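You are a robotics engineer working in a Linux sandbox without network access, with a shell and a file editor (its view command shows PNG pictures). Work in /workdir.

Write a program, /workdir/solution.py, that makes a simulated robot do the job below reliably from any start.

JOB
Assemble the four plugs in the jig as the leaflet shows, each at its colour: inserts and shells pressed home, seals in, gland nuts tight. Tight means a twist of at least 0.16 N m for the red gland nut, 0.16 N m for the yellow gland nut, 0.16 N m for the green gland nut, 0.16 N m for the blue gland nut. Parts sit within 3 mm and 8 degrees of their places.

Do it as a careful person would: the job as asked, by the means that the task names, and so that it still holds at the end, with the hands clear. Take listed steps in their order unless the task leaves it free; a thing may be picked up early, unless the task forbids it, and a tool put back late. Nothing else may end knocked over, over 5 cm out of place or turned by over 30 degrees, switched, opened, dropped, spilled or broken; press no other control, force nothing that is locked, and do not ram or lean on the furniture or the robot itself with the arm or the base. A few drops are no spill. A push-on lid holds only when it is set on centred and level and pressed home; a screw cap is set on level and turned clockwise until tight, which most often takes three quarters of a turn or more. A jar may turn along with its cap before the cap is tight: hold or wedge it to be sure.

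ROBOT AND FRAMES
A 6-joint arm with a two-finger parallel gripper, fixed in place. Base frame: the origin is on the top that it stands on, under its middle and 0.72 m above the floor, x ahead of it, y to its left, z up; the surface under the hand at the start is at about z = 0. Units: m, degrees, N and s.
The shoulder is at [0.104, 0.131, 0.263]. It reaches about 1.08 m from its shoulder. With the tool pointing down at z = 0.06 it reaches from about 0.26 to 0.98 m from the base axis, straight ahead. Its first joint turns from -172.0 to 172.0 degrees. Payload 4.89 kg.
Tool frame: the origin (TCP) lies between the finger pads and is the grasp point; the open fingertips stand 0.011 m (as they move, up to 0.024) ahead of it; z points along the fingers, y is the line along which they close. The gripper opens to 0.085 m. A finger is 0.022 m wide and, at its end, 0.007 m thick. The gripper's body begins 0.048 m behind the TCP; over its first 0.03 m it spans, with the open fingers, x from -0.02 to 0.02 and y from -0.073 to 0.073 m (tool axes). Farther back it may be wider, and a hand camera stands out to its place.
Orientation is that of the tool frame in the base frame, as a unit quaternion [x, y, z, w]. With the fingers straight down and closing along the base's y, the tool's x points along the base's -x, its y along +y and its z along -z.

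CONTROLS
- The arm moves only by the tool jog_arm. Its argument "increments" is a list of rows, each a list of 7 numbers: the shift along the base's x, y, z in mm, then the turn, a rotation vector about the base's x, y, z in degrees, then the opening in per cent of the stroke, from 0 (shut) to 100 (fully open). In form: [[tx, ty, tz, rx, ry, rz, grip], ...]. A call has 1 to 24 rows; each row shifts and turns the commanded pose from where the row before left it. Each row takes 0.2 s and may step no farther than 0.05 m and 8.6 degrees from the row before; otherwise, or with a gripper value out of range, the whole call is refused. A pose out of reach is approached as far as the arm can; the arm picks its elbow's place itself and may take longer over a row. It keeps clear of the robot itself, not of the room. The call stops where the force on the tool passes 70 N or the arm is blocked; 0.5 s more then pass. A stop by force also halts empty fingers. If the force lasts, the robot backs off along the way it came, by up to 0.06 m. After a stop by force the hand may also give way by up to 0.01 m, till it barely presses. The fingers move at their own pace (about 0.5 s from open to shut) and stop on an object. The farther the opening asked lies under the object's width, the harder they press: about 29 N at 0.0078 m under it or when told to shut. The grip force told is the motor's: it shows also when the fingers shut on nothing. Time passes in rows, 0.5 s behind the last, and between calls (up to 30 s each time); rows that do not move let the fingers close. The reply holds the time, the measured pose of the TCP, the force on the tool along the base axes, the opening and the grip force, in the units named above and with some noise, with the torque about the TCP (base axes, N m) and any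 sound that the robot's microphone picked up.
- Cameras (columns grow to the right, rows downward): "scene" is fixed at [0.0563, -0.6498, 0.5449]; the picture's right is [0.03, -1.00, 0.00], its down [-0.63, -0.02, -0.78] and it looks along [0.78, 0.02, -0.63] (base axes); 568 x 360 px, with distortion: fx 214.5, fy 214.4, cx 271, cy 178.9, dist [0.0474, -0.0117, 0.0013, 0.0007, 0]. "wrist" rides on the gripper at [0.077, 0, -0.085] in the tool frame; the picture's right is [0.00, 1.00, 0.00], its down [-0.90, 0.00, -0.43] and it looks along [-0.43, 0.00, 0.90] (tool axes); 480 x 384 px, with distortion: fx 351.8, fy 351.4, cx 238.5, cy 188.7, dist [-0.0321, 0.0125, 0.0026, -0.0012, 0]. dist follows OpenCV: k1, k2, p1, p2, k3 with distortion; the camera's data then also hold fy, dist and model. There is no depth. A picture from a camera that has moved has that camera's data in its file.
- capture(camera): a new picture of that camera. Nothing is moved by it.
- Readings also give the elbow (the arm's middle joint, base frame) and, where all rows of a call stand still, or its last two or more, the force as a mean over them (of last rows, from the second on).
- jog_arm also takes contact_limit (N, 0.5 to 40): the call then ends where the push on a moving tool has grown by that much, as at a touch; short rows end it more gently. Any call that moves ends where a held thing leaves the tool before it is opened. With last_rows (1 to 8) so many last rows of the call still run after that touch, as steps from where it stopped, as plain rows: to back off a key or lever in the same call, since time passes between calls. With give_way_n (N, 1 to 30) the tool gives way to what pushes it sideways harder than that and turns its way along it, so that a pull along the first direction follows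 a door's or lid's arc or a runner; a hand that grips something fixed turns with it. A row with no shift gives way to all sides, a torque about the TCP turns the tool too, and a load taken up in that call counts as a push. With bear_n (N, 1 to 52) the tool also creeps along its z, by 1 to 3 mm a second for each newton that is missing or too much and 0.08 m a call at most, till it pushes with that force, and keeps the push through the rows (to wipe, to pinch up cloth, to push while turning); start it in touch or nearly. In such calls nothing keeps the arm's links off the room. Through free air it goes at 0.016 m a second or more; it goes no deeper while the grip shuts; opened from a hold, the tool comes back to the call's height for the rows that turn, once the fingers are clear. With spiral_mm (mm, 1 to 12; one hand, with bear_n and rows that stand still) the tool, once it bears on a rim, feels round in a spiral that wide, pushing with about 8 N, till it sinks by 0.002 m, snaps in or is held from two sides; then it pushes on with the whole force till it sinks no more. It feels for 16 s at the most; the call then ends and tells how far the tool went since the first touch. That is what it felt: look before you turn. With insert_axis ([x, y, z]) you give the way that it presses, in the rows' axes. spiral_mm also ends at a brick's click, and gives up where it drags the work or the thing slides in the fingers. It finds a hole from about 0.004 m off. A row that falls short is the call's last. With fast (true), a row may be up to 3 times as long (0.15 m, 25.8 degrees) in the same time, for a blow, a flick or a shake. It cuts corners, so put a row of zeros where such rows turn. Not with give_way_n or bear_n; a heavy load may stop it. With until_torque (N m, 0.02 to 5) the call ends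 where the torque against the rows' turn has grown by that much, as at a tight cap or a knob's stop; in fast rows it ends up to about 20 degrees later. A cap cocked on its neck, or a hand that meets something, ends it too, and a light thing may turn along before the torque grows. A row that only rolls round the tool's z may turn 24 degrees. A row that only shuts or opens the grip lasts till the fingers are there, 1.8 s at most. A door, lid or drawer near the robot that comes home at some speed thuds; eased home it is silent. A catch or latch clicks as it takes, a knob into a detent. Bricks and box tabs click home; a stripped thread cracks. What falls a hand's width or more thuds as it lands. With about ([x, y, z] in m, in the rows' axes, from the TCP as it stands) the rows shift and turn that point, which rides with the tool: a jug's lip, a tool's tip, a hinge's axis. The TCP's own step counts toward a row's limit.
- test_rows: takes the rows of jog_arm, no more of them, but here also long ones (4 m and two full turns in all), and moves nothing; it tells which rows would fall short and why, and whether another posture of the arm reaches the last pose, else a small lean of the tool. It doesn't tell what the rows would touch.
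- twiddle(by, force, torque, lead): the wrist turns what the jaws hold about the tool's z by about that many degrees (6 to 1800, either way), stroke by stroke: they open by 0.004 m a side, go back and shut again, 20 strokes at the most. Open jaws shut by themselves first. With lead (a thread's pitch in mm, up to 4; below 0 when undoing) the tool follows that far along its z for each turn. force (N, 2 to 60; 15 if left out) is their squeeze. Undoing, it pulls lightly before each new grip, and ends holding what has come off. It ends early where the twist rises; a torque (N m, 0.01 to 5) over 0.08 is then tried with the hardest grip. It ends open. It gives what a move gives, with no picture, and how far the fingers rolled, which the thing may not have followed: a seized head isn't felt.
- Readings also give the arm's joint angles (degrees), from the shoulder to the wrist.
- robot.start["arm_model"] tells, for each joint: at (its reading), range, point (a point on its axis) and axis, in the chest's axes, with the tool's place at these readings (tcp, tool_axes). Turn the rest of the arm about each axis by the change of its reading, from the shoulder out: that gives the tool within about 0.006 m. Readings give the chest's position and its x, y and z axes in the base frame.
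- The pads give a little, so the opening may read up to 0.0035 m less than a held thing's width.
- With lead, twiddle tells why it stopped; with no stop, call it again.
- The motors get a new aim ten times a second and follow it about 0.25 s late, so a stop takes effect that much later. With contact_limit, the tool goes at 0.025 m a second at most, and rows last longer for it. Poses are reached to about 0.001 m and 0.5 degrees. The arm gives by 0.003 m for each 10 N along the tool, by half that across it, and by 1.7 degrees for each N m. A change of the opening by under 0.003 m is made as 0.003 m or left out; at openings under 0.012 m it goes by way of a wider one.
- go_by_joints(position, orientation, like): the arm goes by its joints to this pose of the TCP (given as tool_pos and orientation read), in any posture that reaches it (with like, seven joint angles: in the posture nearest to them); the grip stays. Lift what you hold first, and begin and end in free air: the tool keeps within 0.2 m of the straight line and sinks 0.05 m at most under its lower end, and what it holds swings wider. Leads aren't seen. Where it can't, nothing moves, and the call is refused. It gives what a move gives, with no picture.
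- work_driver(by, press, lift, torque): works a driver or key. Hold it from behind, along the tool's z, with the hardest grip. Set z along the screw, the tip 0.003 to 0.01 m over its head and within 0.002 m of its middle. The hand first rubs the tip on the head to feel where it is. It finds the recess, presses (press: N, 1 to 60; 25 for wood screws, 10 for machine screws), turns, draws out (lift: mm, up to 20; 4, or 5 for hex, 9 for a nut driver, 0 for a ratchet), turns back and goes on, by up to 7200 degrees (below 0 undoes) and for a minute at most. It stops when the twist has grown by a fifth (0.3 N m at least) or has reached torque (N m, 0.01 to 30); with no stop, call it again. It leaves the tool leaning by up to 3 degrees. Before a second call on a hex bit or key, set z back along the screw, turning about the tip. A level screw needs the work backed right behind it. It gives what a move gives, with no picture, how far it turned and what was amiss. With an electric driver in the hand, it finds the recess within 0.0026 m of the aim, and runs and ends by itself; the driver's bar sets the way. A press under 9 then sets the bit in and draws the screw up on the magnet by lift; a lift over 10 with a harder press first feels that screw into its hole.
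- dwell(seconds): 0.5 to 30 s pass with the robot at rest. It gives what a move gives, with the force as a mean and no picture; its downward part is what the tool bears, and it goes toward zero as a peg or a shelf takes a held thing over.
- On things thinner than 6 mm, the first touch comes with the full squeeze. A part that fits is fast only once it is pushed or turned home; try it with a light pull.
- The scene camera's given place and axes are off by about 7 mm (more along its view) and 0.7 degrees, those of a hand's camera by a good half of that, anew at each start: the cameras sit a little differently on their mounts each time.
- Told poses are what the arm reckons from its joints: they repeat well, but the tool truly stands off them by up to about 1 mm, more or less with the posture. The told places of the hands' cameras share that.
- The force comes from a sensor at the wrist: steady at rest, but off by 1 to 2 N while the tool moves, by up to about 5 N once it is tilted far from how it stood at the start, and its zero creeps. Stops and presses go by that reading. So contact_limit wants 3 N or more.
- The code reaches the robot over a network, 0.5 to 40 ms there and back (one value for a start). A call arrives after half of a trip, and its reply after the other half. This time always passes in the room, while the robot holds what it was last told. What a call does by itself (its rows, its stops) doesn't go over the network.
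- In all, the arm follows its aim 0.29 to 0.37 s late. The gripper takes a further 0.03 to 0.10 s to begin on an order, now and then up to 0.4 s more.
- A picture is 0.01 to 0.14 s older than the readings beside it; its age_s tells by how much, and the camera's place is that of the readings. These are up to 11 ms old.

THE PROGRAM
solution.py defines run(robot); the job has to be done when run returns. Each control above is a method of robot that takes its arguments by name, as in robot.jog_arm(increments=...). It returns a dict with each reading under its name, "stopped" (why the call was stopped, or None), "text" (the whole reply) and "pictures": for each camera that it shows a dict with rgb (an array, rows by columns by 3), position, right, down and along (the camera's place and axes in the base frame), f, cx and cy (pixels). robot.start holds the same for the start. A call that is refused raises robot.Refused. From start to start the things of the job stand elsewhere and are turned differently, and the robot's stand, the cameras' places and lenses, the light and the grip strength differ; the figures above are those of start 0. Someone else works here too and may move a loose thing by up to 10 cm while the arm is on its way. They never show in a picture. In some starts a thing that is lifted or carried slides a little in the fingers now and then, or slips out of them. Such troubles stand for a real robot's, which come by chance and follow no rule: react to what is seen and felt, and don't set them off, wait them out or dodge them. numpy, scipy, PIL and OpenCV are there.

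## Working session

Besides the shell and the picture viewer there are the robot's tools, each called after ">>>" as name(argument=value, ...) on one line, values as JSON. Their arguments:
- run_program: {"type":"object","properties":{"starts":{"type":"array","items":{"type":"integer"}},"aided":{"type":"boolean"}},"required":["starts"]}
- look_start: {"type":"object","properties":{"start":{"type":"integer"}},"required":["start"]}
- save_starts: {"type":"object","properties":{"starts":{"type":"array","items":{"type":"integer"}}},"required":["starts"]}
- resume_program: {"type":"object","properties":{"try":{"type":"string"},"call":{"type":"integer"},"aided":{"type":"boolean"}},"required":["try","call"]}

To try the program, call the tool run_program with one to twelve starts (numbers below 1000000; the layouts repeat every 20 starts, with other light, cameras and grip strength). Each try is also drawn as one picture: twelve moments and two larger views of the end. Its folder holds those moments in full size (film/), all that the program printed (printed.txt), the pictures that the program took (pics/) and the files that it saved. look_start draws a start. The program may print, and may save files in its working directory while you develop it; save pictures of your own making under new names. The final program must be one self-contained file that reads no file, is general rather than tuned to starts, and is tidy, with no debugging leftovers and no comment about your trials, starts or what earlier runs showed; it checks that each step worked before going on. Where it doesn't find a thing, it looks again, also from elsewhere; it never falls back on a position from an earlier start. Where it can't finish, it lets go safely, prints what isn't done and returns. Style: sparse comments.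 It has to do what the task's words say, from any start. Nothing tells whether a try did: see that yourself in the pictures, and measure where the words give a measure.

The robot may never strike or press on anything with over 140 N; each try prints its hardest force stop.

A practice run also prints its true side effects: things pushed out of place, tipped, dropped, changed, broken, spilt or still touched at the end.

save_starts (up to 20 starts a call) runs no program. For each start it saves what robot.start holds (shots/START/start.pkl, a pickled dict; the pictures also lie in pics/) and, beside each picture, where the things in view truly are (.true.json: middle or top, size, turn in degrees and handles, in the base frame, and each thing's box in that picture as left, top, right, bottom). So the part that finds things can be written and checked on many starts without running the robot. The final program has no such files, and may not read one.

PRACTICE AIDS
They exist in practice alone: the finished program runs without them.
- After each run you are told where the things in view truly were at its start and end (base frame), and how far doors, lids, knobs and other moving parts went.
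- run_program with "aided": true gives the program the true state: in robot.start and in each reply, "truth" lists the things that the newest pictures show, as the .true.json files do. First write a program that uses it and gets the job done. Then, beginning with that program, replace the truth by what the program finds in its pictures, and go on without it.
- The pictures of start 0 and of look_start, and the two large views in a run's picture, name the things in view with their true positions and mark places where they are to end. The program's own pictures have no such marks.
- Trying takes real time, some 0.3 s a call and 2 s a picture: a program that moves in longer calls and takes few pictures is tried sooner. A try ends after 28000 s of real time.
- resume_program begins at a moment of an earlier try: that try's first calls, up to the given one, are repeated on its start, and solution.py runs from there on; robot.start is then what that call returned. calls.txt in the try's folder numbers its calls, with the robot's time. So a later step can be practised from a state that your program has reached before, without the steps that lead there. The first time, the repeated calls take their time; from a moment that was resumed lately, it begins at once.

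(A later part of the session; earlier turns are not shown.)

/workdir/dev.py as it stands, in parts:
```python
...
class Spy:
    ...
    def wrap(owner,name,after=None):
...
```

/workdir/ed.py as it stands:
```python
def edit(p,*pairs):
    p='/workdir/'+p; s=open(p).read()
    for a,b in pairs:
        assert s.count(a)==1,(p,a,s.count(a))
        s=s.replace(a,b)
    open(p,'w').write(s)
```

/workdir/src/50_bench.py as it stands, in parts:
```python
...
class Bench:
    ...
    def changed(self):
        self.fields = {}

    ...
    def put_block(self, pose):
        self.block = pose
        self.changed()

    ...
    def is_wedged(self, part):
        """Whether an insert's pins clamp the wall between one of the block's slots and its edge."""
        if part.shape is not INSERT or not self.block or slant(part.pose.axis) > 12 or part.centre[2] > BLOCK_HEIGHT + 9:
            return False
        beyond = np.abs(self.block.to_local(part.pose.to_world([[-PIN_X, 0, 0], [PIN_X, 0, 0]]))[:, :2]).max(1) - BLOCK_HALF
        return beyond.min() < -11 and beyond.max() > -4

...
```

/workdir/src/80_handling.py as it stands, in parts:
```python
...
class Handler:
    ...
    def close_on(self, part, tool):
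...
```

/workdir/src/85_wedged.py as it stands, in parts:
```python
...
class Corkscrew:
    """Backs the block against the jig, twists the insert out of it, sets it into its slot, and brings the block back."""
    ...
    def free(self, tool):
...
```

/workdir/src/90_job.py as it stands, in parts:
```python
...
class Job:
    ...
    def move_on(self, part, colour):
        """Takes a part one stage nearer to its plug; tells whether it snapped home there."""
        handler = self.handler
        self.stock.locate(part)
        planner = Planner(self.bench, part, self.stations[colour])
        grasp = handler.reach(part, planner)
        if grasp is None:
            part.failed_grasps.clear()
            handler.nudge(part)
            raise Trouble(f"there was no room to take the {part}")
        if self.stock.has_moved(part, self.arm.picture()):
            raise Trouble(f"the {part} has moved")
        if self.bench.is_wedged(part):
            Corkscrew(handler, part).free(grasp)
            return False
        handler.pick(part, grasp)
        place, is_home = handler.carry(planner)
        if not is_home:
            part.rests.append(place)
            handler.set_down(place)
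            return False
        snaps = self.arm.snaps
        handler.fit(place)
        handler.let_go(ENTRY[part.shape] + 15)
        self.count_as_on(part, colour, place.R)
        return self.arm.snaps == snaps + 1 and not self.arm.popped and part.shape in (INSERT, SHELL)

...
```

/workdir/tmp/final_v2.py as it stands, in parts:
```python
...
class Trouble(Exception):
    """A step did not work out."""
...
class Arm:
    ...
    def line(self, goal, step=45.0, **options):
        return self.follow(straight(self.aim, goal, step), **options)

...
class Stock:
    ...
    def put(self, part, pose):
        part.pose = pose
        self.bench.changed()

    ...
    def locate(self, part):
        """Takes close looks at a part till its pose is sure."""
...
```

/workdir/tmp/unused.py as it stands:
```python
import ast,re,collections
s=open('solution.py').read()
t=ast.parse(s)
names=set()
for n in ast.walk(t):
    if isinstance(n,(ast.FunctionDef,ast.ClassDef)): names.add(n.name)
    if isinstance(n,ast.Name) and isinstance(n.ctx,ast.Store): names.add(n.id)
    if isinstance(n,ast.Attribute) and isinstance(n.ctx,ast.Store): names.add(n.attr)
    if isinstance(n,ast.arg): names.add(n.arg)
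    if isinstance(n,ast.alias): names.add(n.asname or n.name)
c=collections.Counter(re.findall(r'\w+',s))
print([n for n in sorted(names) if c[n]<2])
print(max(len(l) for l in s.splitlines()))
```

```bash
cd /workdir; cp solution.py tmp/exp052.py; mv src/85_wedged.py tmp/85_wedged.py; grep -n "Corkscrew\|put_block\|close_on" src/*.py dev.py; cat src/80_handling.py
```

```text
src/50_bench.py:67:    def put_block(self, pose):
src/80_handling.py:74:    def close_on(self, part, tool):
src/80_handling.py:95:        self.close_on(part, tool)
src/90_job.py:99:            Corkscrew(handler, part).free(grasp)
dev.py:97:    for n in('plan','twist_out','free'): wrap(lib.Corkscrew,n)


# ---------------------------------------------------------------- handling one part

STIFFNESS = 2.7
SAFE_HEIGHT = 55.0
FULL_SQUEEZE = 9.0
# Above its place on the plug: where a part begins to enter, and how far short of it it may stop.
ENTRY = {INSERT: 19.0, SHELL: 22.0, SEAL: 7.5, NUT: 18.3}
SLACK = {INSERT: 4.0, SHELL: 4.0, SEAL: 2.5, NUT: 3.0}
SEARCH = np.r_[[np.zeros(3)], 1.5 * RADIALS[::6], 2.5 * RADIALS[3::6]]


class Handler:
    """Picks a part up, carries it, and sets it down or fits it."""

    def __init__(self, stock):
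        self.stock, self.pilot = stock, stock.pilot
        self.arm, self.bench = stock.pilot.arm, stock.bench
        self.width, self.contact = 0.0, np.zeros(3)
        self.full_grip = 30.0

    def way_out(self, tool, part, gap, height):
        """The pose above a grasp from which the hand comes in and to which it takes the part; None if there is no room."""
        lowest = tool.to_world(hand_points(gap))[:, 2].min()
        points = np.r_[hand_points(gap), tool.to_local(part.hull()[::4] + 3 * UP)]
        upward = unit(UP - tool.R[:, 1] * tool.R[2, 1])
        for way in (upward, unit(upward - tool.axis), -tool.axis):
            above = tool.shifted(way * max(height - lowest, 25) / way[2])
            R, p = stack(straight(tool, above, 6))
            if self.bench.room(R, p, hand_points(gap), part).min() > 1 and from_plate(points @ tool.R.T + p[:, None]).min() > 2:
                return above
        return None

    def opening_for(self, tool, part, width):
        room = self.bench.room(tool.R, tool.p, hand_points(width + FINGER_PLAY), part)
        return width + FINGER_PLAY + 2 * np.clip(room - 3, 0, 3)

    def reach(self, part, planner):
        """Brings the open hand over a part; returns the grasp, or None if there is no room for one."""
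        arm, pilot = self.arm, self.pilot
        for tool, self.width, self.contact in planner.picks(arm.aim):
            gap = self.opening_for(tool, part, self.width)
            above = self.way_out(tool, part, gap, max(SAFE_HEIGHT, part.hull()[:, 2].max() + 10))
            if above and pilot.go(above, gap) and arm.can_follow(straight(above, tool, 10)):
                return tool
        return None

    def nudge(self, part):
        """Pushes or rolls a part that cannot be gripped towards free room."""
        arm, hull, options = self.arm, part.hull(), []
        middle, low = part.pose.to_world(part.shape.middle) * [1, 1, 0], hull[:, 2].min()
        body = np.c_[hull[::3, :2], np.maximum(hull[::3, 2], low + 5)]
        for way, spin, rolling in itertools.product(RADIALS, (0, 90, 180, 270), (False, True)):
            if rolling and (abs(way @ part.pose.axis) > 0.4 or abs(part.pose.axis[2]) > 0.5):
                continue
            behind = ((middle - hull) @ way).max() + 14
            tip = middle + hull[:, 2].max() * UP if rolling else middle - behind * way + (low + 5) * UP
            start = Pose(rot_z(bearing(way) + spin) @ TOOL_DOWN, tip + fingertip(0) * UP)
            room = self.bench.room(*stack([start.shifted(way * t) for t in (0, 15, 30, 45)]), hand_points(0), part).min()
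            ahead = self.bench.clearance(body + way * np.array([8, 20, 35])[:, None, None], part).min()
            gain = self.bench.clearance(middle + way * (20 if rolling else 35) + np.outer([low + 5, 45, 80], UP), part).clip(0, 60).mean()
            if room > 1 and ahead > -0.7:
                options.append((gain + min(room, 6) - effort(arm.aim, start.R, start.p), start, way, rolling))
        for _, start, way, rolling in sorted(options, key=first, reverse=True)[:8]:
            above = start.shifted(max(115 - start.p[2], 25) * UP)
            if self.pilot.go(above, 0.0) and arm.can_follow([start, start.shifted(45 * way)]):
                arm.line(start.shifted(-3 * rolling * UP), 10, contact_limit=4)
                arm.line(arm.aim.shifted((26 if rolling else 42) * way - 0.5 * rolling * UP), 5, contact_limit=10)
                arm.lift(above.p[2] - arm.aim.p[2], 15)
                self.stock.put(part, part.pose.shifted((15 if rolling else 36) * way))
                return

    def close_on(self, part, tool):
        arm, pilot = self.arm, self.pilot
        above, gap = arm.aim, arm.asked_gap
        arrived = arm.line(tool, 10, contact_limit=6) or np.linalg.norm(arm.pose.p - tool.p) < 2
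        if arrived:
            arm.set_gap(self.width - FULL_SQUEEZE)
        if not (arrived and self.is_holding()):
            part.failed_grasps.append(tool)
            arm.set_gap(gap)
            arm.line(above, 15)
            raise Trouble(f"the fingers did not close on the {part}" if arrived else f"the fingers met something on the way to the {part}")
        if part.shape is not SEAL:
            self.full_grip = arm.reply["grasp_force"]
        in_hand = arm.pose.inverse() @ part.pose
        square = from_rotvec(np.degrees(np.cross(in_hand.axis, unit(in_hand.axis * [1, 0, 1]))))
        pilot.held, pilot.in_hand = part, Pose(square @ in_hand.R, (self.contact + square @ (in_hand.p - self.contact)) * [1, 0, 1])
        self.bench.carved[self.bench.round_about(part)] = 0
        self.stock.put(part, None)

    def pick(self, part, tool):
        above = self.arm.aim
        self.close_on(part, tool)
        if not self.arm.line(above, 12):
            raise Trouble(f"could not lift the {part}")

    def is_holding(self):
        return self.width - 3 < self.arm.gap < self.width + 2 and self.arm.reply["grasp_force"] > 8

    def check_hold(self):
        """Looks at the part in the fingers; tells how far it has slid."""
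        part, before = self.pilot.held, self.pilot.in_hand
        if not self.is_holding():
            raise Trouble(f"the {part} slipped out")
        view = self.arm.picture(mask_fingers=False)
        tool, shape = view.tool, part.shape

        def fitted(pose, freedom):
            pose = fit_edges(shape, pose, [view], freedom, tool.R, 1.0)
            if shape is INSERT:
                pose = fit_edges(shape, pose, [view], [0, 0, 0, 0, 0, 4], pose.R, 1.0, shape.solids[1:])
            return likeness(shape, part.colour, pose, [view]), pose

        results = [fitted(tool @ before, [0.3, 0.15, 0.5, 0, 0.5, 0])]
        if results[0][0] < SURE or np.linalg.norm(tool.to_local(results[0][1].p) - before.p) > 0.8:
            # One picture cannot tell the depth of so small a thing as the seal, so that is only followed along the fingers.
            play = float(shape is not SEAL)
            shifts = grid(np.arange(-6, 7) * play, [0], np.arange(-8, 11)) @ tool.R.T
            for swing_by in np.unique(np.array([0, -8, 8, -16, 16, -26, 26]) * play):
                R = rot_y(swing_by)
                pose = tool @ Pose(R @ before.R, self.contact + R @ (before.p - self.contact))
                quality, pose = fitted(slide(shape, part.colour, pose, [view], shifts), [2 * play, 0.15, 3, 0, 5 * play, 0])
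                results.append((quality - 0.03, pose))
        quality, pose = max(results, key=first)
        if quality < (0.3 if shape is SEAL else 0.45):
            raise Trouble(f"cannot tell how the {part} sits in the fingers")
        self.pilot.in_hand = tool.inverse() @ pose
        return np.abs(self.pilot.in_hand.to_world(shape.hull) - before.to_world(shape.hull)).max()

    def carry(self, planner):
        """Brings the part over its next place; returns that place and whether it is the station."""
        arm, pilot, part = self.arm, self.pilot, self.pilot.held
        self.check_hold()
        for _ in range(4):
            for place, is_home in planner.puts(arm.aim, pilot.in_hand, self.width):
                tool = self.tool_for(place)
                drop = place.to_world(part.shape.hull)[:, 2].min()
                above = tool.shifted((ENTRY[part.shape] + 12 if is_home else SAFE_HEIGHT - drop) * UP)
                if pilot.go(above) and arm.can_follow(straight(above, tool, 10)):
                    break
            else:
                raise Trouble(f"found no place for the {part}")
            if self.check_hold() < 2:
                return place, is_home
        raise Trouble(f"the {part} keeps sliding in the fingers")

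    def tool_for(self, place):
        """The tool's pose that puts the held part there; nearly upright counts as upright."""
        tool = place @ self.pilot.in_hand.inverse()
        if slant(-tool.axis) < 1.5:
            R = rot_z(bearing(tool.R[:, 1]) - 90) @ TOOL_DOWN
            tool = Pose(R, place.p - R @ self.pilot.in_hand.p)
        return tool

    def let_go(self, lift):
        arm, pilot, part = self.arm, self.pilot, self.pilot.held
        pose = arm.pose @ pilot.in_hand
        arm.set_gap(self.opening_for(arm.aim, part, self.width))
        pilot.held = None
        self.stock.put(part, pose)
        arm.line(arm.aim.shifted(lift * unit(UP - arm.aim.R[:, 1] * arm.aim.R[2, 1])), 15)

    def set_down(self, place):
        arm = self.arm
        tool = self.tool_for(place)
        if arm.line(tool.shifted(12 * UP), 10, contact_limit=6):
            arm.line(tool.shifted(-3 * UP), 2, contact_limit=3)
        self.let_go(SAFE_HEIGHT)

    def put_away(self):
        """Sets the held part down on a free spot, however it sits in the fingers."""
        arm, pilot = self.arm, self.pilot
        spot, points = self.bench.work_spot(pilot.held), pilot.outline(arm.gap)
        for R in [arm.aim.R, *(rot_z(np.arange(0, 360, 90)) @ TOOL_DOWN)]:
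            lowest = (points @ R.T)[:, 2].min()
            if pilot.go(Pose(R, spot - R @ pilot.in_hand.p * [1, 1, 0] + (30 - lowest) * UP)):
                break
        arm.lift(-5 - arm.aim.to_world(points)[:, 2].min(), 10, contact_limit=4)
        self.let_go(SAFE_HEIGHT)

    def give_way(self, rest, push, pivot=None):
        """One step towards bearing down with this force and none sideways; with a pivot, none about that either."""
        arm = self.arm
        aim, load = arm.aim, arm.load - rest
        side = np.linalg.norm(load[:2])
        down = np.clip((push - load[2]) / STIFFNESS, -2, 2.2 * ramp(side - 0.3 * load[2], 5, 1.5))
        aim = aim.shifted(np.r_[unit(load[:2]) * min(side / 4, 0.6) * ramp(side, 0.5, 1), -down])
        if pivot is not None:
            twist = load[3] - np.cross(pivot - aim.p, load[:3])[2] / 1000
            R = rot_z(0.6 * np.sign(twist) * ramp(abs(twist), 0.025, 0.08))
            aim = Pose(R @ aim.R, pivot + R @ (aim.p - pivot))
        return arm.follow([aim])

    def push(self, rest, force, on_slope=False):
        """Presses straight down till a snap is heard, the force is reached or the fingers slide; then eases off."""
        arm = self.arm
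        start, height, snaps = arm.aim, arm.pose.p[2], arm.snaps
        for _ in range(14):
            if on_slope:
                # Asking for a little less than the slope has wedged the fingers to would make them open and shut again.
                arm.asked_gap = arm.gap
            if (arm.snaps > snaps and not arm.popped) or (arm.load - rest)[2] > force or arm.pose.p[2] < height - 4:
                break
            self.give_way(rest, force + 2)
        arm.follow([Pose(start.R, np.r_[start.p[:2], arm.aim.p[2] + max((arm.load - rest)[2] - 1, 0) / STIFFNESS])] * 2)

    def feed(self, rest, floor):
        """Works the held part down till it stalls; tells whether that is at this height of the tool."""
        arm, shape = self.arm, self.pilot.held.shape
        lowest, stalled = arm.pose.p[2], 0
        while self.is_holding() and lowest > floor - 1.5 and stalled < (2 if lowest < floor + SLACK[shape] else 8):
            self.give_way(rest, 4 if shape is NUT else 7, (arm.aim @ self.pilot.in_hand).p if shape is INSERT else None)
            lowest, stalled = (arm.pose.p[2], 0) if arm.pose.p[2] < lowest - 0.3 else (lowest, stalled + 1)
        return lowest < floor + SLACK[shape]

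    def fit(self, place):
        """Lowers the held part onto its plug, and pushes it home where the grasp allows."""
        arm, part = self.arm, self.pilot.held
        shape, tool = part.shape, self.tool_for(place)
        foot = self.pilot.in_hand.to_world(-shape.half_height * UP)
        entry = ENTRY[shape] - (place.p[2] - self.bench.jig.p[2] - HOME_HEIGHT[shape])
        for offset in SEARCH:
            arm.line(tool.shifted(offset + (entry + 9) * UP), 10)
            for height in (6.5, 4.5, 3):
                arm.steer(foot, tool.to_world(foot) + offset + (entry + height) * UP)
            rest = arm.load
            arm.lift(-entry - 3, 3, contact_limit=4)
            if self.feed(rest, tool.p[2]) or not self.is_holding():
                break
            arm.lift(tool.p[2] + entry + 3 - arm.pose.p[2], 4)
        else:
            arm.lift(10)
            raise Trouble(f"the {part} does not go in")
        if self.is_holding():
            firm = shape is SHELL or (shape is INSERT and slant(-tool.axis) < 25 and self.width < INSERT.width - 2)
            self.push(rest, 26 if firm else 0)

    def press(self, part, force):
        """Presses on a part with the shut fingertips; tells how far its top then stands above its place."""
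        arm = self.arm
        spins = bearing(self.bench.jig.R[:, 0]) + np.arange(0, 360, 180 if part.shape is INSERT else 30)
        R = rot_z(spins) @ TOOL_DOWN
        touch = part.centre + (part.shape.half_height + fingertip(0)) * UP
        if not any(self.pilot.go(Pose(R[i], touch + 25 * UP), 0.0) for i in np.argsort(effort(arm.aim, R, touch))):
            raise Trouble(f"found no way to press the {part}")
        arm.set_gap(0.0)
        rest, above = arm.load, arm.aim
        if not arm.lift(-30, 3, contact_limit=4):
            self.push(rest, force if arm.pose.p[2] < touch[2] + 10 else 8)
        height = arm.pose.p[2] - touch[2]
        arm.line(above, 15)
        return height


# ---------------------------------------------------------------- screwing a nut on

PITCH, STROKE = 2.0, 165.0
NUT_GAP, SHOULDER_GAP, RUNNING_GRIP = 38.0, 30.0, 19.0
SEATED, TIGHT, WANTED_TWIST = 0.1, 0.19, 0.28


class Wrench:
    """Turns a nut that sits on its plug, in strokes of the last joint."""

    def __init__(self, handler, nut):
        self.handler, self.arm, self.nut = handler, handler.arm, nut
        self.rest = self.arm.load
        self.axis = nut.centre[:2]

    def come_in(self):
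        arm = self.arm
        p = self.nut.centre + (fingertip(NUT.width) - 5) * UP
        if not self.handler.pilot.go(Pose(rolled(-UP, p, -STROKE), p + 28 * UP), NUT_GAP):
            raise Trouble(f"found no way to the {self.nut}")
        if not arm.lift(-28, 10, contact_limit=5):
            raise Trouble(f"the fingers met something on the way to the {self.nut}")

    def grip(self, force):
        self.arm.set_gap(NUT.width - 7.8 * min(force / self.handler.full_grip, 1.1))
        if abs(self.arm.gap - NUT.width) > 2.5:
            raise Trouble(f"the fingers did not close on the {self.nut}")

    def take_hold(self):
        arm = self.arm
        for _ in range(2):
            arm.steer(np.zeros(3), np.r_[self.axis, arm.pose.p[2]])
        self.rest = arm.load
        self.grip(RUNNING_GRIP)

    def roll(self, degrees, pitch, **options):
        start = self.arm.aim
        angles = np.linspace(0, degrees, int(np.ceil(abs(degrees) / 20)) + 1)[1:]
        return self.arm.follow([Pose(start.R @ rot_z(angle), start.p - pitch * angle / 360 * UP) for angle in angles], **options)

    def swing_back(self, to):
        self.arm.set_gap(NUT_GAP)
        self.roll(to - self.arm.roll, 0)
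        self.take_hold()

    def reseat(self):
        """Pushes the plug back home by its shell's shoulder, with a fingertip on each side of the nut."""
        arm, back = self.arm, self.arm.aim
        arm.set_gap(NUT_GAP)
        arm.steer(np.zeros(3), np.r_[self.axis, arm.pose.p[2]])
        arm.set_gap(SHOULDER_GAP)
        rest, level = arm.load, self.handler.bench.jig.p[2] + HOME_HEIGHT[SHELL] + 4 + fingertip(SHOULDER_GAP)
        arm.lift(level - arm.aim.p[2], 4, contact_limit=4)
        self.handler.push(rest, 26, on_slope=True)
        arm.popped = 0
        arm.set_gap(NUT_GAP + 4)
        arm.line(back, 10)

    def relax(self):
        """Eases the load on the plug, and sees to it if it has popped."""
        if self.arm.popped:
            self.reseat()
            self.take_hold()
        for _ in range(3):
            load = self.arm.load - self.rest
            if np.linalg.norm(load[:2]) > 2 or not -1 < load[2] < 4:
                self.handler.give_way(self.rest, 1)

    @property
    def twist(self):
        return (self.arm.load - self.rest)[3]

    def run_down(self):
        """Turns till the twist rises; tells whether it did."""
        arm = self.arm
        self.take_hold()
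        for _ in range(6):
            places = []
            for _ in range(3):
                self.relax()
                places.append(arm.pose.p[:2])
                if not self.roll(2 * STROKE / 3, PITCH, until_torque=SEATED) or self.twist > SEATED:
                    return True
            self.axis = np.mean(places, 0)
            self.swing_back(-STROKE)
        return False

    def wring(self):
        """Twists the seated nut with a firm grip; returns the twist reached."""
        if self.arm.roll > STROKE - 80:
            self.swing_back(0)
        self.relax()
        self.grip(34)
        twists = [0.0]
        while max(twists) < WANTED_TWIST and self.arm.roll < STROKE and len(twists) < 40 and sum(twist > TIGHT for twist in twists) < 8:
            self.roll(4 if max(twists) < 0.12 else 2, PITCH)
            twists.append(self.twist)
        return max(twists)

    def tighten(self, in_doubt):
        """Returns the twist reached. Where it is in doubt that the shell is home, that is seen to first."""
        self.come_in()
        if in_doubt or self.arm.popped:
            self.reseat()
        twist = self.wring() if self.run_down() else 0.0
        self.arm.set_gap(NUT_GAP)
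        self.arm.lift(28, 10)
        return twist
```

```bash
cd /workdir; cat src/60_arm.py; cat dev.py; cat dev_main.py; cat tmp/sum.sh
```

```text
# ---------------------------------------------------------------- moving and looking

class Arm:
    """Keeps track of the commanded pose, which the rows of jog_arm build on."""

    def __init__(self, robot):
        self.robot = robot
        self.reply = robot.start
        self.aim, self.aim_known = self.pose, False
        self.asked_gap = self.gap
        self.snaps = self.popped = 0
        self.told_mount = self.mount = self.pose.inverse() @ told_camera(robot.start["pictures"]["wrist"])
        self.bench_tint = None

    @property
    def pose(self):
        return Pose(Rotation.from_quat(self.reply["orientation"]).as_matrix(), 1000 * np.array(self.reply["tool_pos"]))

    @property
    def gap(self):
        return 1000 * self.reply["opening"]

    @property
    def load(self):
        """The force on the tool, and the torque about the vertical."""
        return np.r_[self.reply["force"], self.reply["wrist_torque"][2]]

    @property
    def roll(self):
        return Posture(self.aim.R, self.aim.p).roll

    def note(self, reply):
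        """Keeps a reply, and count of the push fits heard to snap in and of those that have popped out."""
        self.reply = reply
        for sound in re.findall("snap|pop", "".join(re.findall("heard:.*", reply["text"]))):
            self.snaps += sound == "snap"
            self.popped = max(self.popped + (1 if sound == "pop" else -1), 0)

    def rows(self, poses):
        grip = float(np.clip(100 * self.asked_gap / FULL_GAP, 0, 100))
        return [[*(b.p - a.p).tolist(), *to_rotvec(b.R @ a.R.T).tolist(), grip] for a, b in zip([self.aim] + poses, poses)]

    def follow(self, poses, **options):
        """Runs through the poses; tells whether the call ran to its end."""
        for begin in range(0, len(poses), 24):
            chunk = poses[begin:begin + 24]
            self.note(self.robot.jog_arm(increments=self.rows(chunk), **options))
            start, self.aim = self.aim, chunk[-1]
            if self.reply["stopped"] and "contact_limit" in options:
                way = unit(self.aim.p - start.p)
                self.aim, self.aim_known = Pose(self.aim.R, start.p + way * (way @ (self.pose.p - start.p))), False
                return False
            if self.reply["stopped"] or "fall short" in self.reply["text"]:
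                self.aim, self.aim_known = self.pose, False
                return False
        return True

    def line(self, goal, step=45.0, **options):
        return self.follow(straight(self.aim, goal, step), **options)

    def lift(self, by, step=45.0, **options):
        return self.line(self.aim.shifted(by * UP), step, **options)

    def steer(self, point, goal):
        """Moves by what a point of the tool measurably lacks to its goal; the joints' play is not chased."""
        lack = goal - self.pose.to_world(point)
        lack[:2] = unit(lack[:2]) * max(np.linalg.norm(lack[:2]) - 0.4, 0)
        if np.linalg.norm(lack) > 0.15:
            self.line(self.aim.shifted(lack), 10, contact_limit=5)

    def set_gap(self, gap):
        self.asked_gap = gap
        self.follow([self.aim] * 2)

    def anchor(self):
        """Makes the commanded pose exactly known again; the hand has to be in free air."""
        if self.aim_known and np.linalg.norm(self.aim.p - self.pose.p) < 1.3 and np.linalg.norm(to_rotvec(self.aim.R @ self.pose.R.T)) < 0.8:
            return
        try:
            self.note(self.robot.go_by_joints(position=(self.aim.p / 1000).tolist(), like=list(self.reply["joint angles"]),
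                                              orientation=Rotation.from_matrix(self.aim.R).as_quat().tolist()))
            self.aim_known = True
        except self.robot.Refused:
            self.aim = self.pose

    def can_follow(self, poses):
        spread = [poses[i] for i in np.unique(np.linspace(len(poses) - 1, 0, min(len(poses), 24)).round().astype(int))]
        try:
            return "would fall short" not in self.robot.test_rows(increments=self.rows(spread))
        except self.robot.Refused:
            return True

    def picture(self, mask_fingers=True):
        picture = self.robot.capture(camera="wrist")["pictures"]["wrist"]
        tool = Pose(told_camera(picture).R @ self.told_mount.R.T, self.pose.p)
        view = View(picture, tool @ self.mount, self.bench_tint)
        view.tool = tool
        fingers = finger_outline(self.gap) if mask_fingers else []
        return view.without([tool.to_world(np.concatenate(piece)) for finger in fingers for piece in zip(finger, finger[1:])])


def stack(poses):
    return np.array([pose.R for pose in poses]), np.array([pose.p for pose in poses])


class Pilot:
    """Finds free ways over the bench and places to look from."""

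    def __init__(self, arm, bench):
        self.arm, self.bench = arm, bench
        self.held, self.in_hand = None, None

    def outline(self, gap):
        points = hand_points(gap)
        return np.r_[points, self.in_hand.to_world(self.held.shape.hull[::4])] if self.held else points

    def ways(self, a, b):
        """Ways between two poses: direct, over the top, and round by the front of the bench, if need be wide of the leaflet."""
        frame = self.bench.frame
        routes = [[]]
        for front, wide in ((np.inf, 0), (90, 0), (90, 40), (-60, 0), (-60, 40)):
            for height in (85, 100, 115, 130, 145, 170, 210, 250, 295):
                sides = []
                for end in (a, b):
                    x, y, z = frame.to_local(end.p)
                    x += wide * np.sign(x) * (y > 130)
                    sides.append([Pose(end.R, frame.to_world(p)) for p in ((x, y, max(z, min(height, 145))), (x, min(y, front), max(z, height)))])
                if front == np.inf and height < 200:
                    routes += [sides[0][1:], sides[1][1:]]
                routes.append(sides[0] + sides[1][::-1])
        for route in routes:
            stops = [a] + route + [b]
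            legs = [swing(s, t) for s, t in zip(stops, stops[1:]) if np.abs(s.p - t.p).max() + np.abs(s.R - t.R).max() > 1e-6]
            if all(legs):
                yield sum(legs, [])

    def way_to(self, goal, gap):
        points = self.outline(gap)
        start = self.arm.aim
        ends = self.bench.room(*stack([start, goal]), points)
        tight, refusals = [], 0
        for way in self.ways(start, goal):
            if not way:
                return [goal]
            R, p = stack([pose for s, t in zip([start] + way, way) for pose in straight(s, t, 16, 4)])
            travelled = [np.linalg.norm((p - end.p)[:, :2], axis=1) + 2 * np.linalg.norm(to_rotvec(R @ end.R.T), axis=1) for end in (start, goal)]
            room = self.bench.room(R, p - np.minimum(np.min(travelled, 0) / 5, 12)[:, None] * UP, points)
            allowed = np.min([end - 1.5 + 0.1 * t for end, t in zip(ends, travelled)], 0)
            if (room >= np.minimum(allowed, 15)).all():
                if self.arm.can_follow(way):
                    return way
                refusals += 1
                if refusals == 3:
                    return None
            elif (room >= np.minimum(allowed, 5)).all():
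                tight.append(way)
        return next((way for way in tight[:3] if self.arm.can_follow(way)), None)

    def go(self, goal, gap=None):
        """Travels to the goal; tells whether there was a way."""
        arm = self.arm
        way = self.way_to(goal, arm.gap if gap is None else max(gap, arm.gap))
        if way is None:
            return False
        if gap is not None:
            arm.asked_gap = gap
        if not arm.follow(way + [goal]):
            raise Trouble("the arm was stopped on its way: " + str(arm.reply["stopped"]))
        arm.anchor()
        return True

    def look(self, target, distance, slant_wanted=22.0, azimuth=None, unlike=()):
        """A picture of a point from the handiest free place, or None."""
        arm = self.arm
        options = grid(np.arange(0, 360, 15), [8, 22, 32, 42, 52, 62], [1, 1.25, 1.6])
        azimuths, slants, farther = options.T
        sight = arm.mount.R @ unit(np.array([0, -0.1, 1]))
        R = rot_z(azimuths) @ rot_y(np.degrees(np.arctan2(-sight[0], sight[2])) - slants) @ TOOL_DOWN
        rays = R @ sight
        p = target - rays * (distance * farther)[:, None] - R @ arm.mount.p
        cost = np.abs(slants - slant_wanted) / 10 + 6 * (farther - 1) + effort(arm.aim, R, p) / 2 + 2 * Posture(R, p).strain
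        if azimuth is not None:
            cost += np.abs(wrap(azimuths - azimuth)) / 8
        for view in unlike:
            cost += 10 * ramp(np.degrees(np.arccos(np.clip(rays @ unit(target - view.camera.p), -1, 1))), 42, 10)
        cost[self.bench.room(R, p - 10 * UP, self.outline(FULL_GAP)) < 15] = np.inf
        cost[~Posture(R, p).in_reach] = np.inf
        for best in np.argsort(cost)[:6]:
            if np.isfinite(cost[best]) and self.go(Pose(R[best], p[best]), FULL_GAP):
                view = arm.picture()
                self.bench.carve([view])
                return view
        return None


def effort(start, R, p):
    """Roughly the seconds that the arm takes from a pose to others."""
    roll = np.abs(Posture(R, p).roll - Posture(start.R, start.p).roll)
    lean = np.degrees(np.arccos(np.clip(R[..., 2] @ start.axis, -1, 1)))
    return np.maximum(np.hypot(roll, lean) / 42, np.linalg.norm(p - start.p, axis=-1) / 240)
"""Development wrapper: logs what the program does."""
import sys,pickle,time,traceback
import numpy as np
np.set_printoptions(precision=1,suppress=True,linewidth=170)
LOG=None
def say(*a):
    global LOG
    if LOG is None: LOG=open('log.txt','w')
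    print(*a,file=LOG,flush=True)
class Spy:
    def __init__(s,robot):
        s.r=robot; s.start=robot.start; s.Refused=robot.Refused; s.last=robot.start; s.n=0; s.f=open('shots.pkl','wb'); s.tag=''; s.t0=time.time(); s.truth=robot.start.get('truth')
    def __getattr__(s,name):
        def call(**k):
            s.n+=1
            try: r=getattr(s.r,name)(**k)
            except s.Refused as e: say(s.n,name,'REFUSED',e); raise
            if name=='capture':
                s.truth=r.get('truth',s.truth)
                pickle.dump(dict(n=s.n,tag=s.tag,pictures=r['pictures'],truth=r.get('truth'),**{q:s.last[q] for q in('tool_pos','orientation','opening')}),s.f); s.f.flush()
                say(s.n,'capture',s.tag)
            elif name=='test_rows':
                if 'would fall short' in r: say(s.n,'test_rows short:',str(r['would fall short'])[:200])
            else:
                s.last=r
                std=('time','tool_pos','orientation','force','wrist_torque','opening','grasp_force','joint angles','elbow','joints allow','chest','mean force')
                ex=' / '.join(l for l in r['text'].split('\n') if not l.startswith(std))
                say(s.n,f"t={r['time']:.0f}",name[:3],len(k.get('increments',[])),{a:b for a,b in k.items() if a not in('increments','like','position','orientation')} or '',np.array(r['tool_pos'])*1000,'F',r['force'],'T',r['wrist_torque'],'gap',round(r['opening']*1000,1),r['grasp_force'],'j6',r['joint angles'][-1],ex[:250])
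            return r
        return call
def load(path):
    out=[]
    with open(path,'rb') as f:
        while True:
            try: out.append(pickle.load(f))
            except EOFError: return out
def short(x):
    import lib
    if isinstance(x,lib.Pose):
        return f"<{x.p[0]:.1f} {x.p[1]:.1f} {x.p[2]:.1f} tilt {lib.slant(x.axis):.1f} x@{lib.bearing(x.R[:,0]):.0f}>"
    if isinstance(x,(float,np.floating)): return f"{x:.2f}"
    if isinstance(x,(lib.Part,str,bool,np.bool_,int)) or x is None: return str(x)
    if isinstance(x,lib.Shape): return x.name
    if isinstance(x,tuple): return '('+', '.join(short(y) for y in x)+')'
    return '.'
def watch(lib,spy):
    """Logs entry and exit of the main steps."""
    import cv2,os
    def wrap(owner,name,after=None):
        f=getattr(owner,name,None)
        if f is None: return
        def g(*a,**k):
            spy.tag=name; say('>>',name,*[short(x) for x in a[1:]],'call',spy.n)
            try: r=f(*a,**k)
            except lib.Trouble as e:
                say('!!',name,e)
                if name in('carry',) and 'no place' in str(e): dump(a[0])
                raise
            except Exception:
                say('!!! EXC',name,traceback.format_exc()[-500:]); raise
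            finally:
                if after:
                    try: after(*a)
                    except Exception as e: say('   (watch failed)',repr(e))
            if name=='reach' and r is None: dump(a[0],a[1])
            if r is not None and short(r)!='.': say('<<',name,short(r))
            return r
        setattr(owner,name,g)
    def dump(h,part=None):
        b=h.bench; P=lambda p:p and (p.R,p.p)
        pickle.dump(dict(leaflet=P(b.leaflet),leaflet_half=b.leaflet_half,jig=P(b.jig),block=P(b.block),carved=b.carved.astype('f2'),parts=[(P(p.pose),p.station) for p in b.parts],part=b.parts.index(part or h.pilot.held),aim=P(h.arm.aim),in_hand=P(h.pilot.in_hand),width=h.width),open(f'state_{spy.n}.pkl','wb')); say('== dumped',spy.n)
    def truth_of(part,pose):
        key={'gland nut':'nut'}.get(part.shape.name,part.shape.name)
        ts=[t for t in spy.truth or [] if t['name'].endswith(key) and (key=='seal' or t['name'].startswith(part.colour))]
        if not ts or pose is None: return ''
        t=min(ts,key=lambda t:np.linalg.norm(np.array(t['centre'])*1000-pose.p))
        return f"err {pose.p-np.array(t['centre'])*1000} true tilt {t['tilt']}"+(f" dyaw {lib.wrap(lib.bearing(pose.R[:,0])-t['yaw'],180):.1f}" if key=='insert' and t['tilt']<10 else '')
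    picture=lib.Arm.picture
    def keep(a,*x,**k): a.last_view=picture(a,*x,**k); return a.last_view
    lib.Arm.picture=keep
    def ready(j): P=lambda p:(p.R,p.p); pickle.dump(dict(jig=P(j.bench.jig),mount=P(j.arm.mount),told=P(j.arm.told_mount)),open('meta2.pkl','wb')); say('== leaflet',j.bench.frame.to_local(j.bench.leaflet.p),j.bench.leaflet_half)
    wrap(lib.Job,'get_ready',ready)
    def located(s,part): say('== located',part,short(part.pose),truth_of(part,part.pose))
    def held(s):
        v=s.arm.last_view; part=s.pilot.held; h=s.pilot.in_hand; pose=v.tool@h
        say('== in hand',h.p,f'lean {np.degrees(np.arctan2(h.axis[0],-h.axis[2])):.1f}',round(float(lib.likeness(part.shape,part.colour,pose,[v])),2),truth_of(part,pose))
        im=np.ascontiguousarray(np.clip(v.rgb[:,:,::-1]*1.2,0,255).astype(np.uint8))
        for p in v.project(pose.to_world(part.shape.edges(pose.to_local(v.camera.p))[0])): cv2.circle(im,(int(p[0]*16),int(p[1]*16)),10,(255,255,255),-1,cv2.LINE_AA,4)
        cv2.imwrite(f'hold_{spy.n:04d}.jpg',im)
    def taken(s,*a):
        for p in s.parts:
            if p.pose is None or lib.slant(p.pose.axis)>10: say('== stock',p,short(p.pose))
    wrap(lib.Stock,'locate',located); wrap(lib.Stock,'take',taken); wrap(lib.Handler,'check_hold',held)
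    def moved(s,part,view): say('== hover',part,round(float(lib.likeness(part.shape,part.colour,part.pose,s.masked([view],part))),2),truth_of(part,part.pose))
    wrap(lib.Stock,'has_moved',moved)
    for n in('reach','nudge','pick','carry','set_down','fit','feed','press','let_go','push','put_away'): wrap(lib.Handler,n)
    for n in('plan','twist_out','free'): wrap(lib.Corkscrew,n)
    for n in('tighten','run_down','wring','reseat'): wrap(lib.Wrench,n)
    for n in('move_on','recover','install','fasten','take_off'): wrap(lib.Job,n)
import sys; sys.path.insert(0,'/workdir')
import lib
from lib import *
from dev import *
def run(robot):
    t0=time.time(); spy=Spy(robot); watch(lib,spy)
    lib.print=lambda *a:(say('PRINT',*a),'not done' in str(a) and print(*a))
    try: lib.run(spy)
    except Exception: say(traceback.format_exc()); print(traceback.format_exc()[-600:])
    say('real',time.time()-t0,'cpu',time.process_time()); print('real',round(time.time()-t0),'cpu',round(time.process_time()),'calls',spy.n)
#!/bin/bash
# troubles, regrasps, nut rounds of a run
for d in /workdir/runs/$1_*; do echo "--- ${d##*_} takes $(grep -c '^>> take ' $d/log.txt) rests $(grep -c '^>> set_down' $d/log.txt) refused $(grep -c 'test_rows short' $d/log.txt) | $(grep '^<< \(press\|tighten\)' $d/log.txt | awk '{printf "%s%.2f ", substr($2,1,1), $3}')"; grep "^PRINT" $d/log.txt | grep -v assembled | sed 's/PRINT Trouble: //; s/the arm was stopped on its way: stopped in row [0-9]*://' | cut -c1-60 | uniq -c | tr -s ' ' | tr '\n' ';'; echo; done
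```

```bash
cd /workdir; mkdir -p tmp/src_wedge; cp src/*.py tmp/85_wedged.py tmp/src_wedge/
PYTHONPATH=. python - <<'E'
from ed import edit
edit('src/90_job.py',("""        self.stock.locate(part)
        planner = Planner""","""        self.stock.locate(part)
        if self.bench.is_wedged(part):
            raise Trouble(f"the {part} is wedged in the block")
        planner = Planner"""),("""        if self.bench.is_wedged(part):
            Corkscrew(handler, part).free(grasp)
            return False
""",""))
edit('src/50_bench.py',("""    def put_block(self, pose):
        self.block = pose
        self.changed()

""",""))
edit('src/80_handling.py',("    def close_on(self, part, tool):","    def pick(self, part, tool):"),("""        self.stock.put(part, None)

    def pick(self, part, tool):
        above = self.arm.aim
        self.close_on(part, tool)
        if not self.arm.line(above, 12):""","""        self.stock.put(part, None)
        if not arm.line(above, 12):"""))
edit('dev.py',("    for n in('plan','twist_out','free'): wrap(lib.Corkscrew,n)\n","    for n in('plan','twist_out','free') if hasattr(lib,'Corkscrew') else (): wrap(lib.Corkscrew,n)\n"))
E
./build.sh final; diff solution.py tmp/final_v2.py; python tmp/unused.py; cp solution.py tmp/final_v3.py
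```

```text
279a280,283
>     def on_level(self, pixels, z):
>         rays = self.rays(pixels)
>         return self.camera.p + rays * (z - self.camera.p[2]) / np.minimum(rays[..., 2:], -1e-3)
> 
1898d1901
<         self.pilot.look(self.bench.jig.p + 50 * UP, 330, 8, bearing(self.bench.jig.R[:, 1]))
['__matmul__', '__str__', 'run']
152
```

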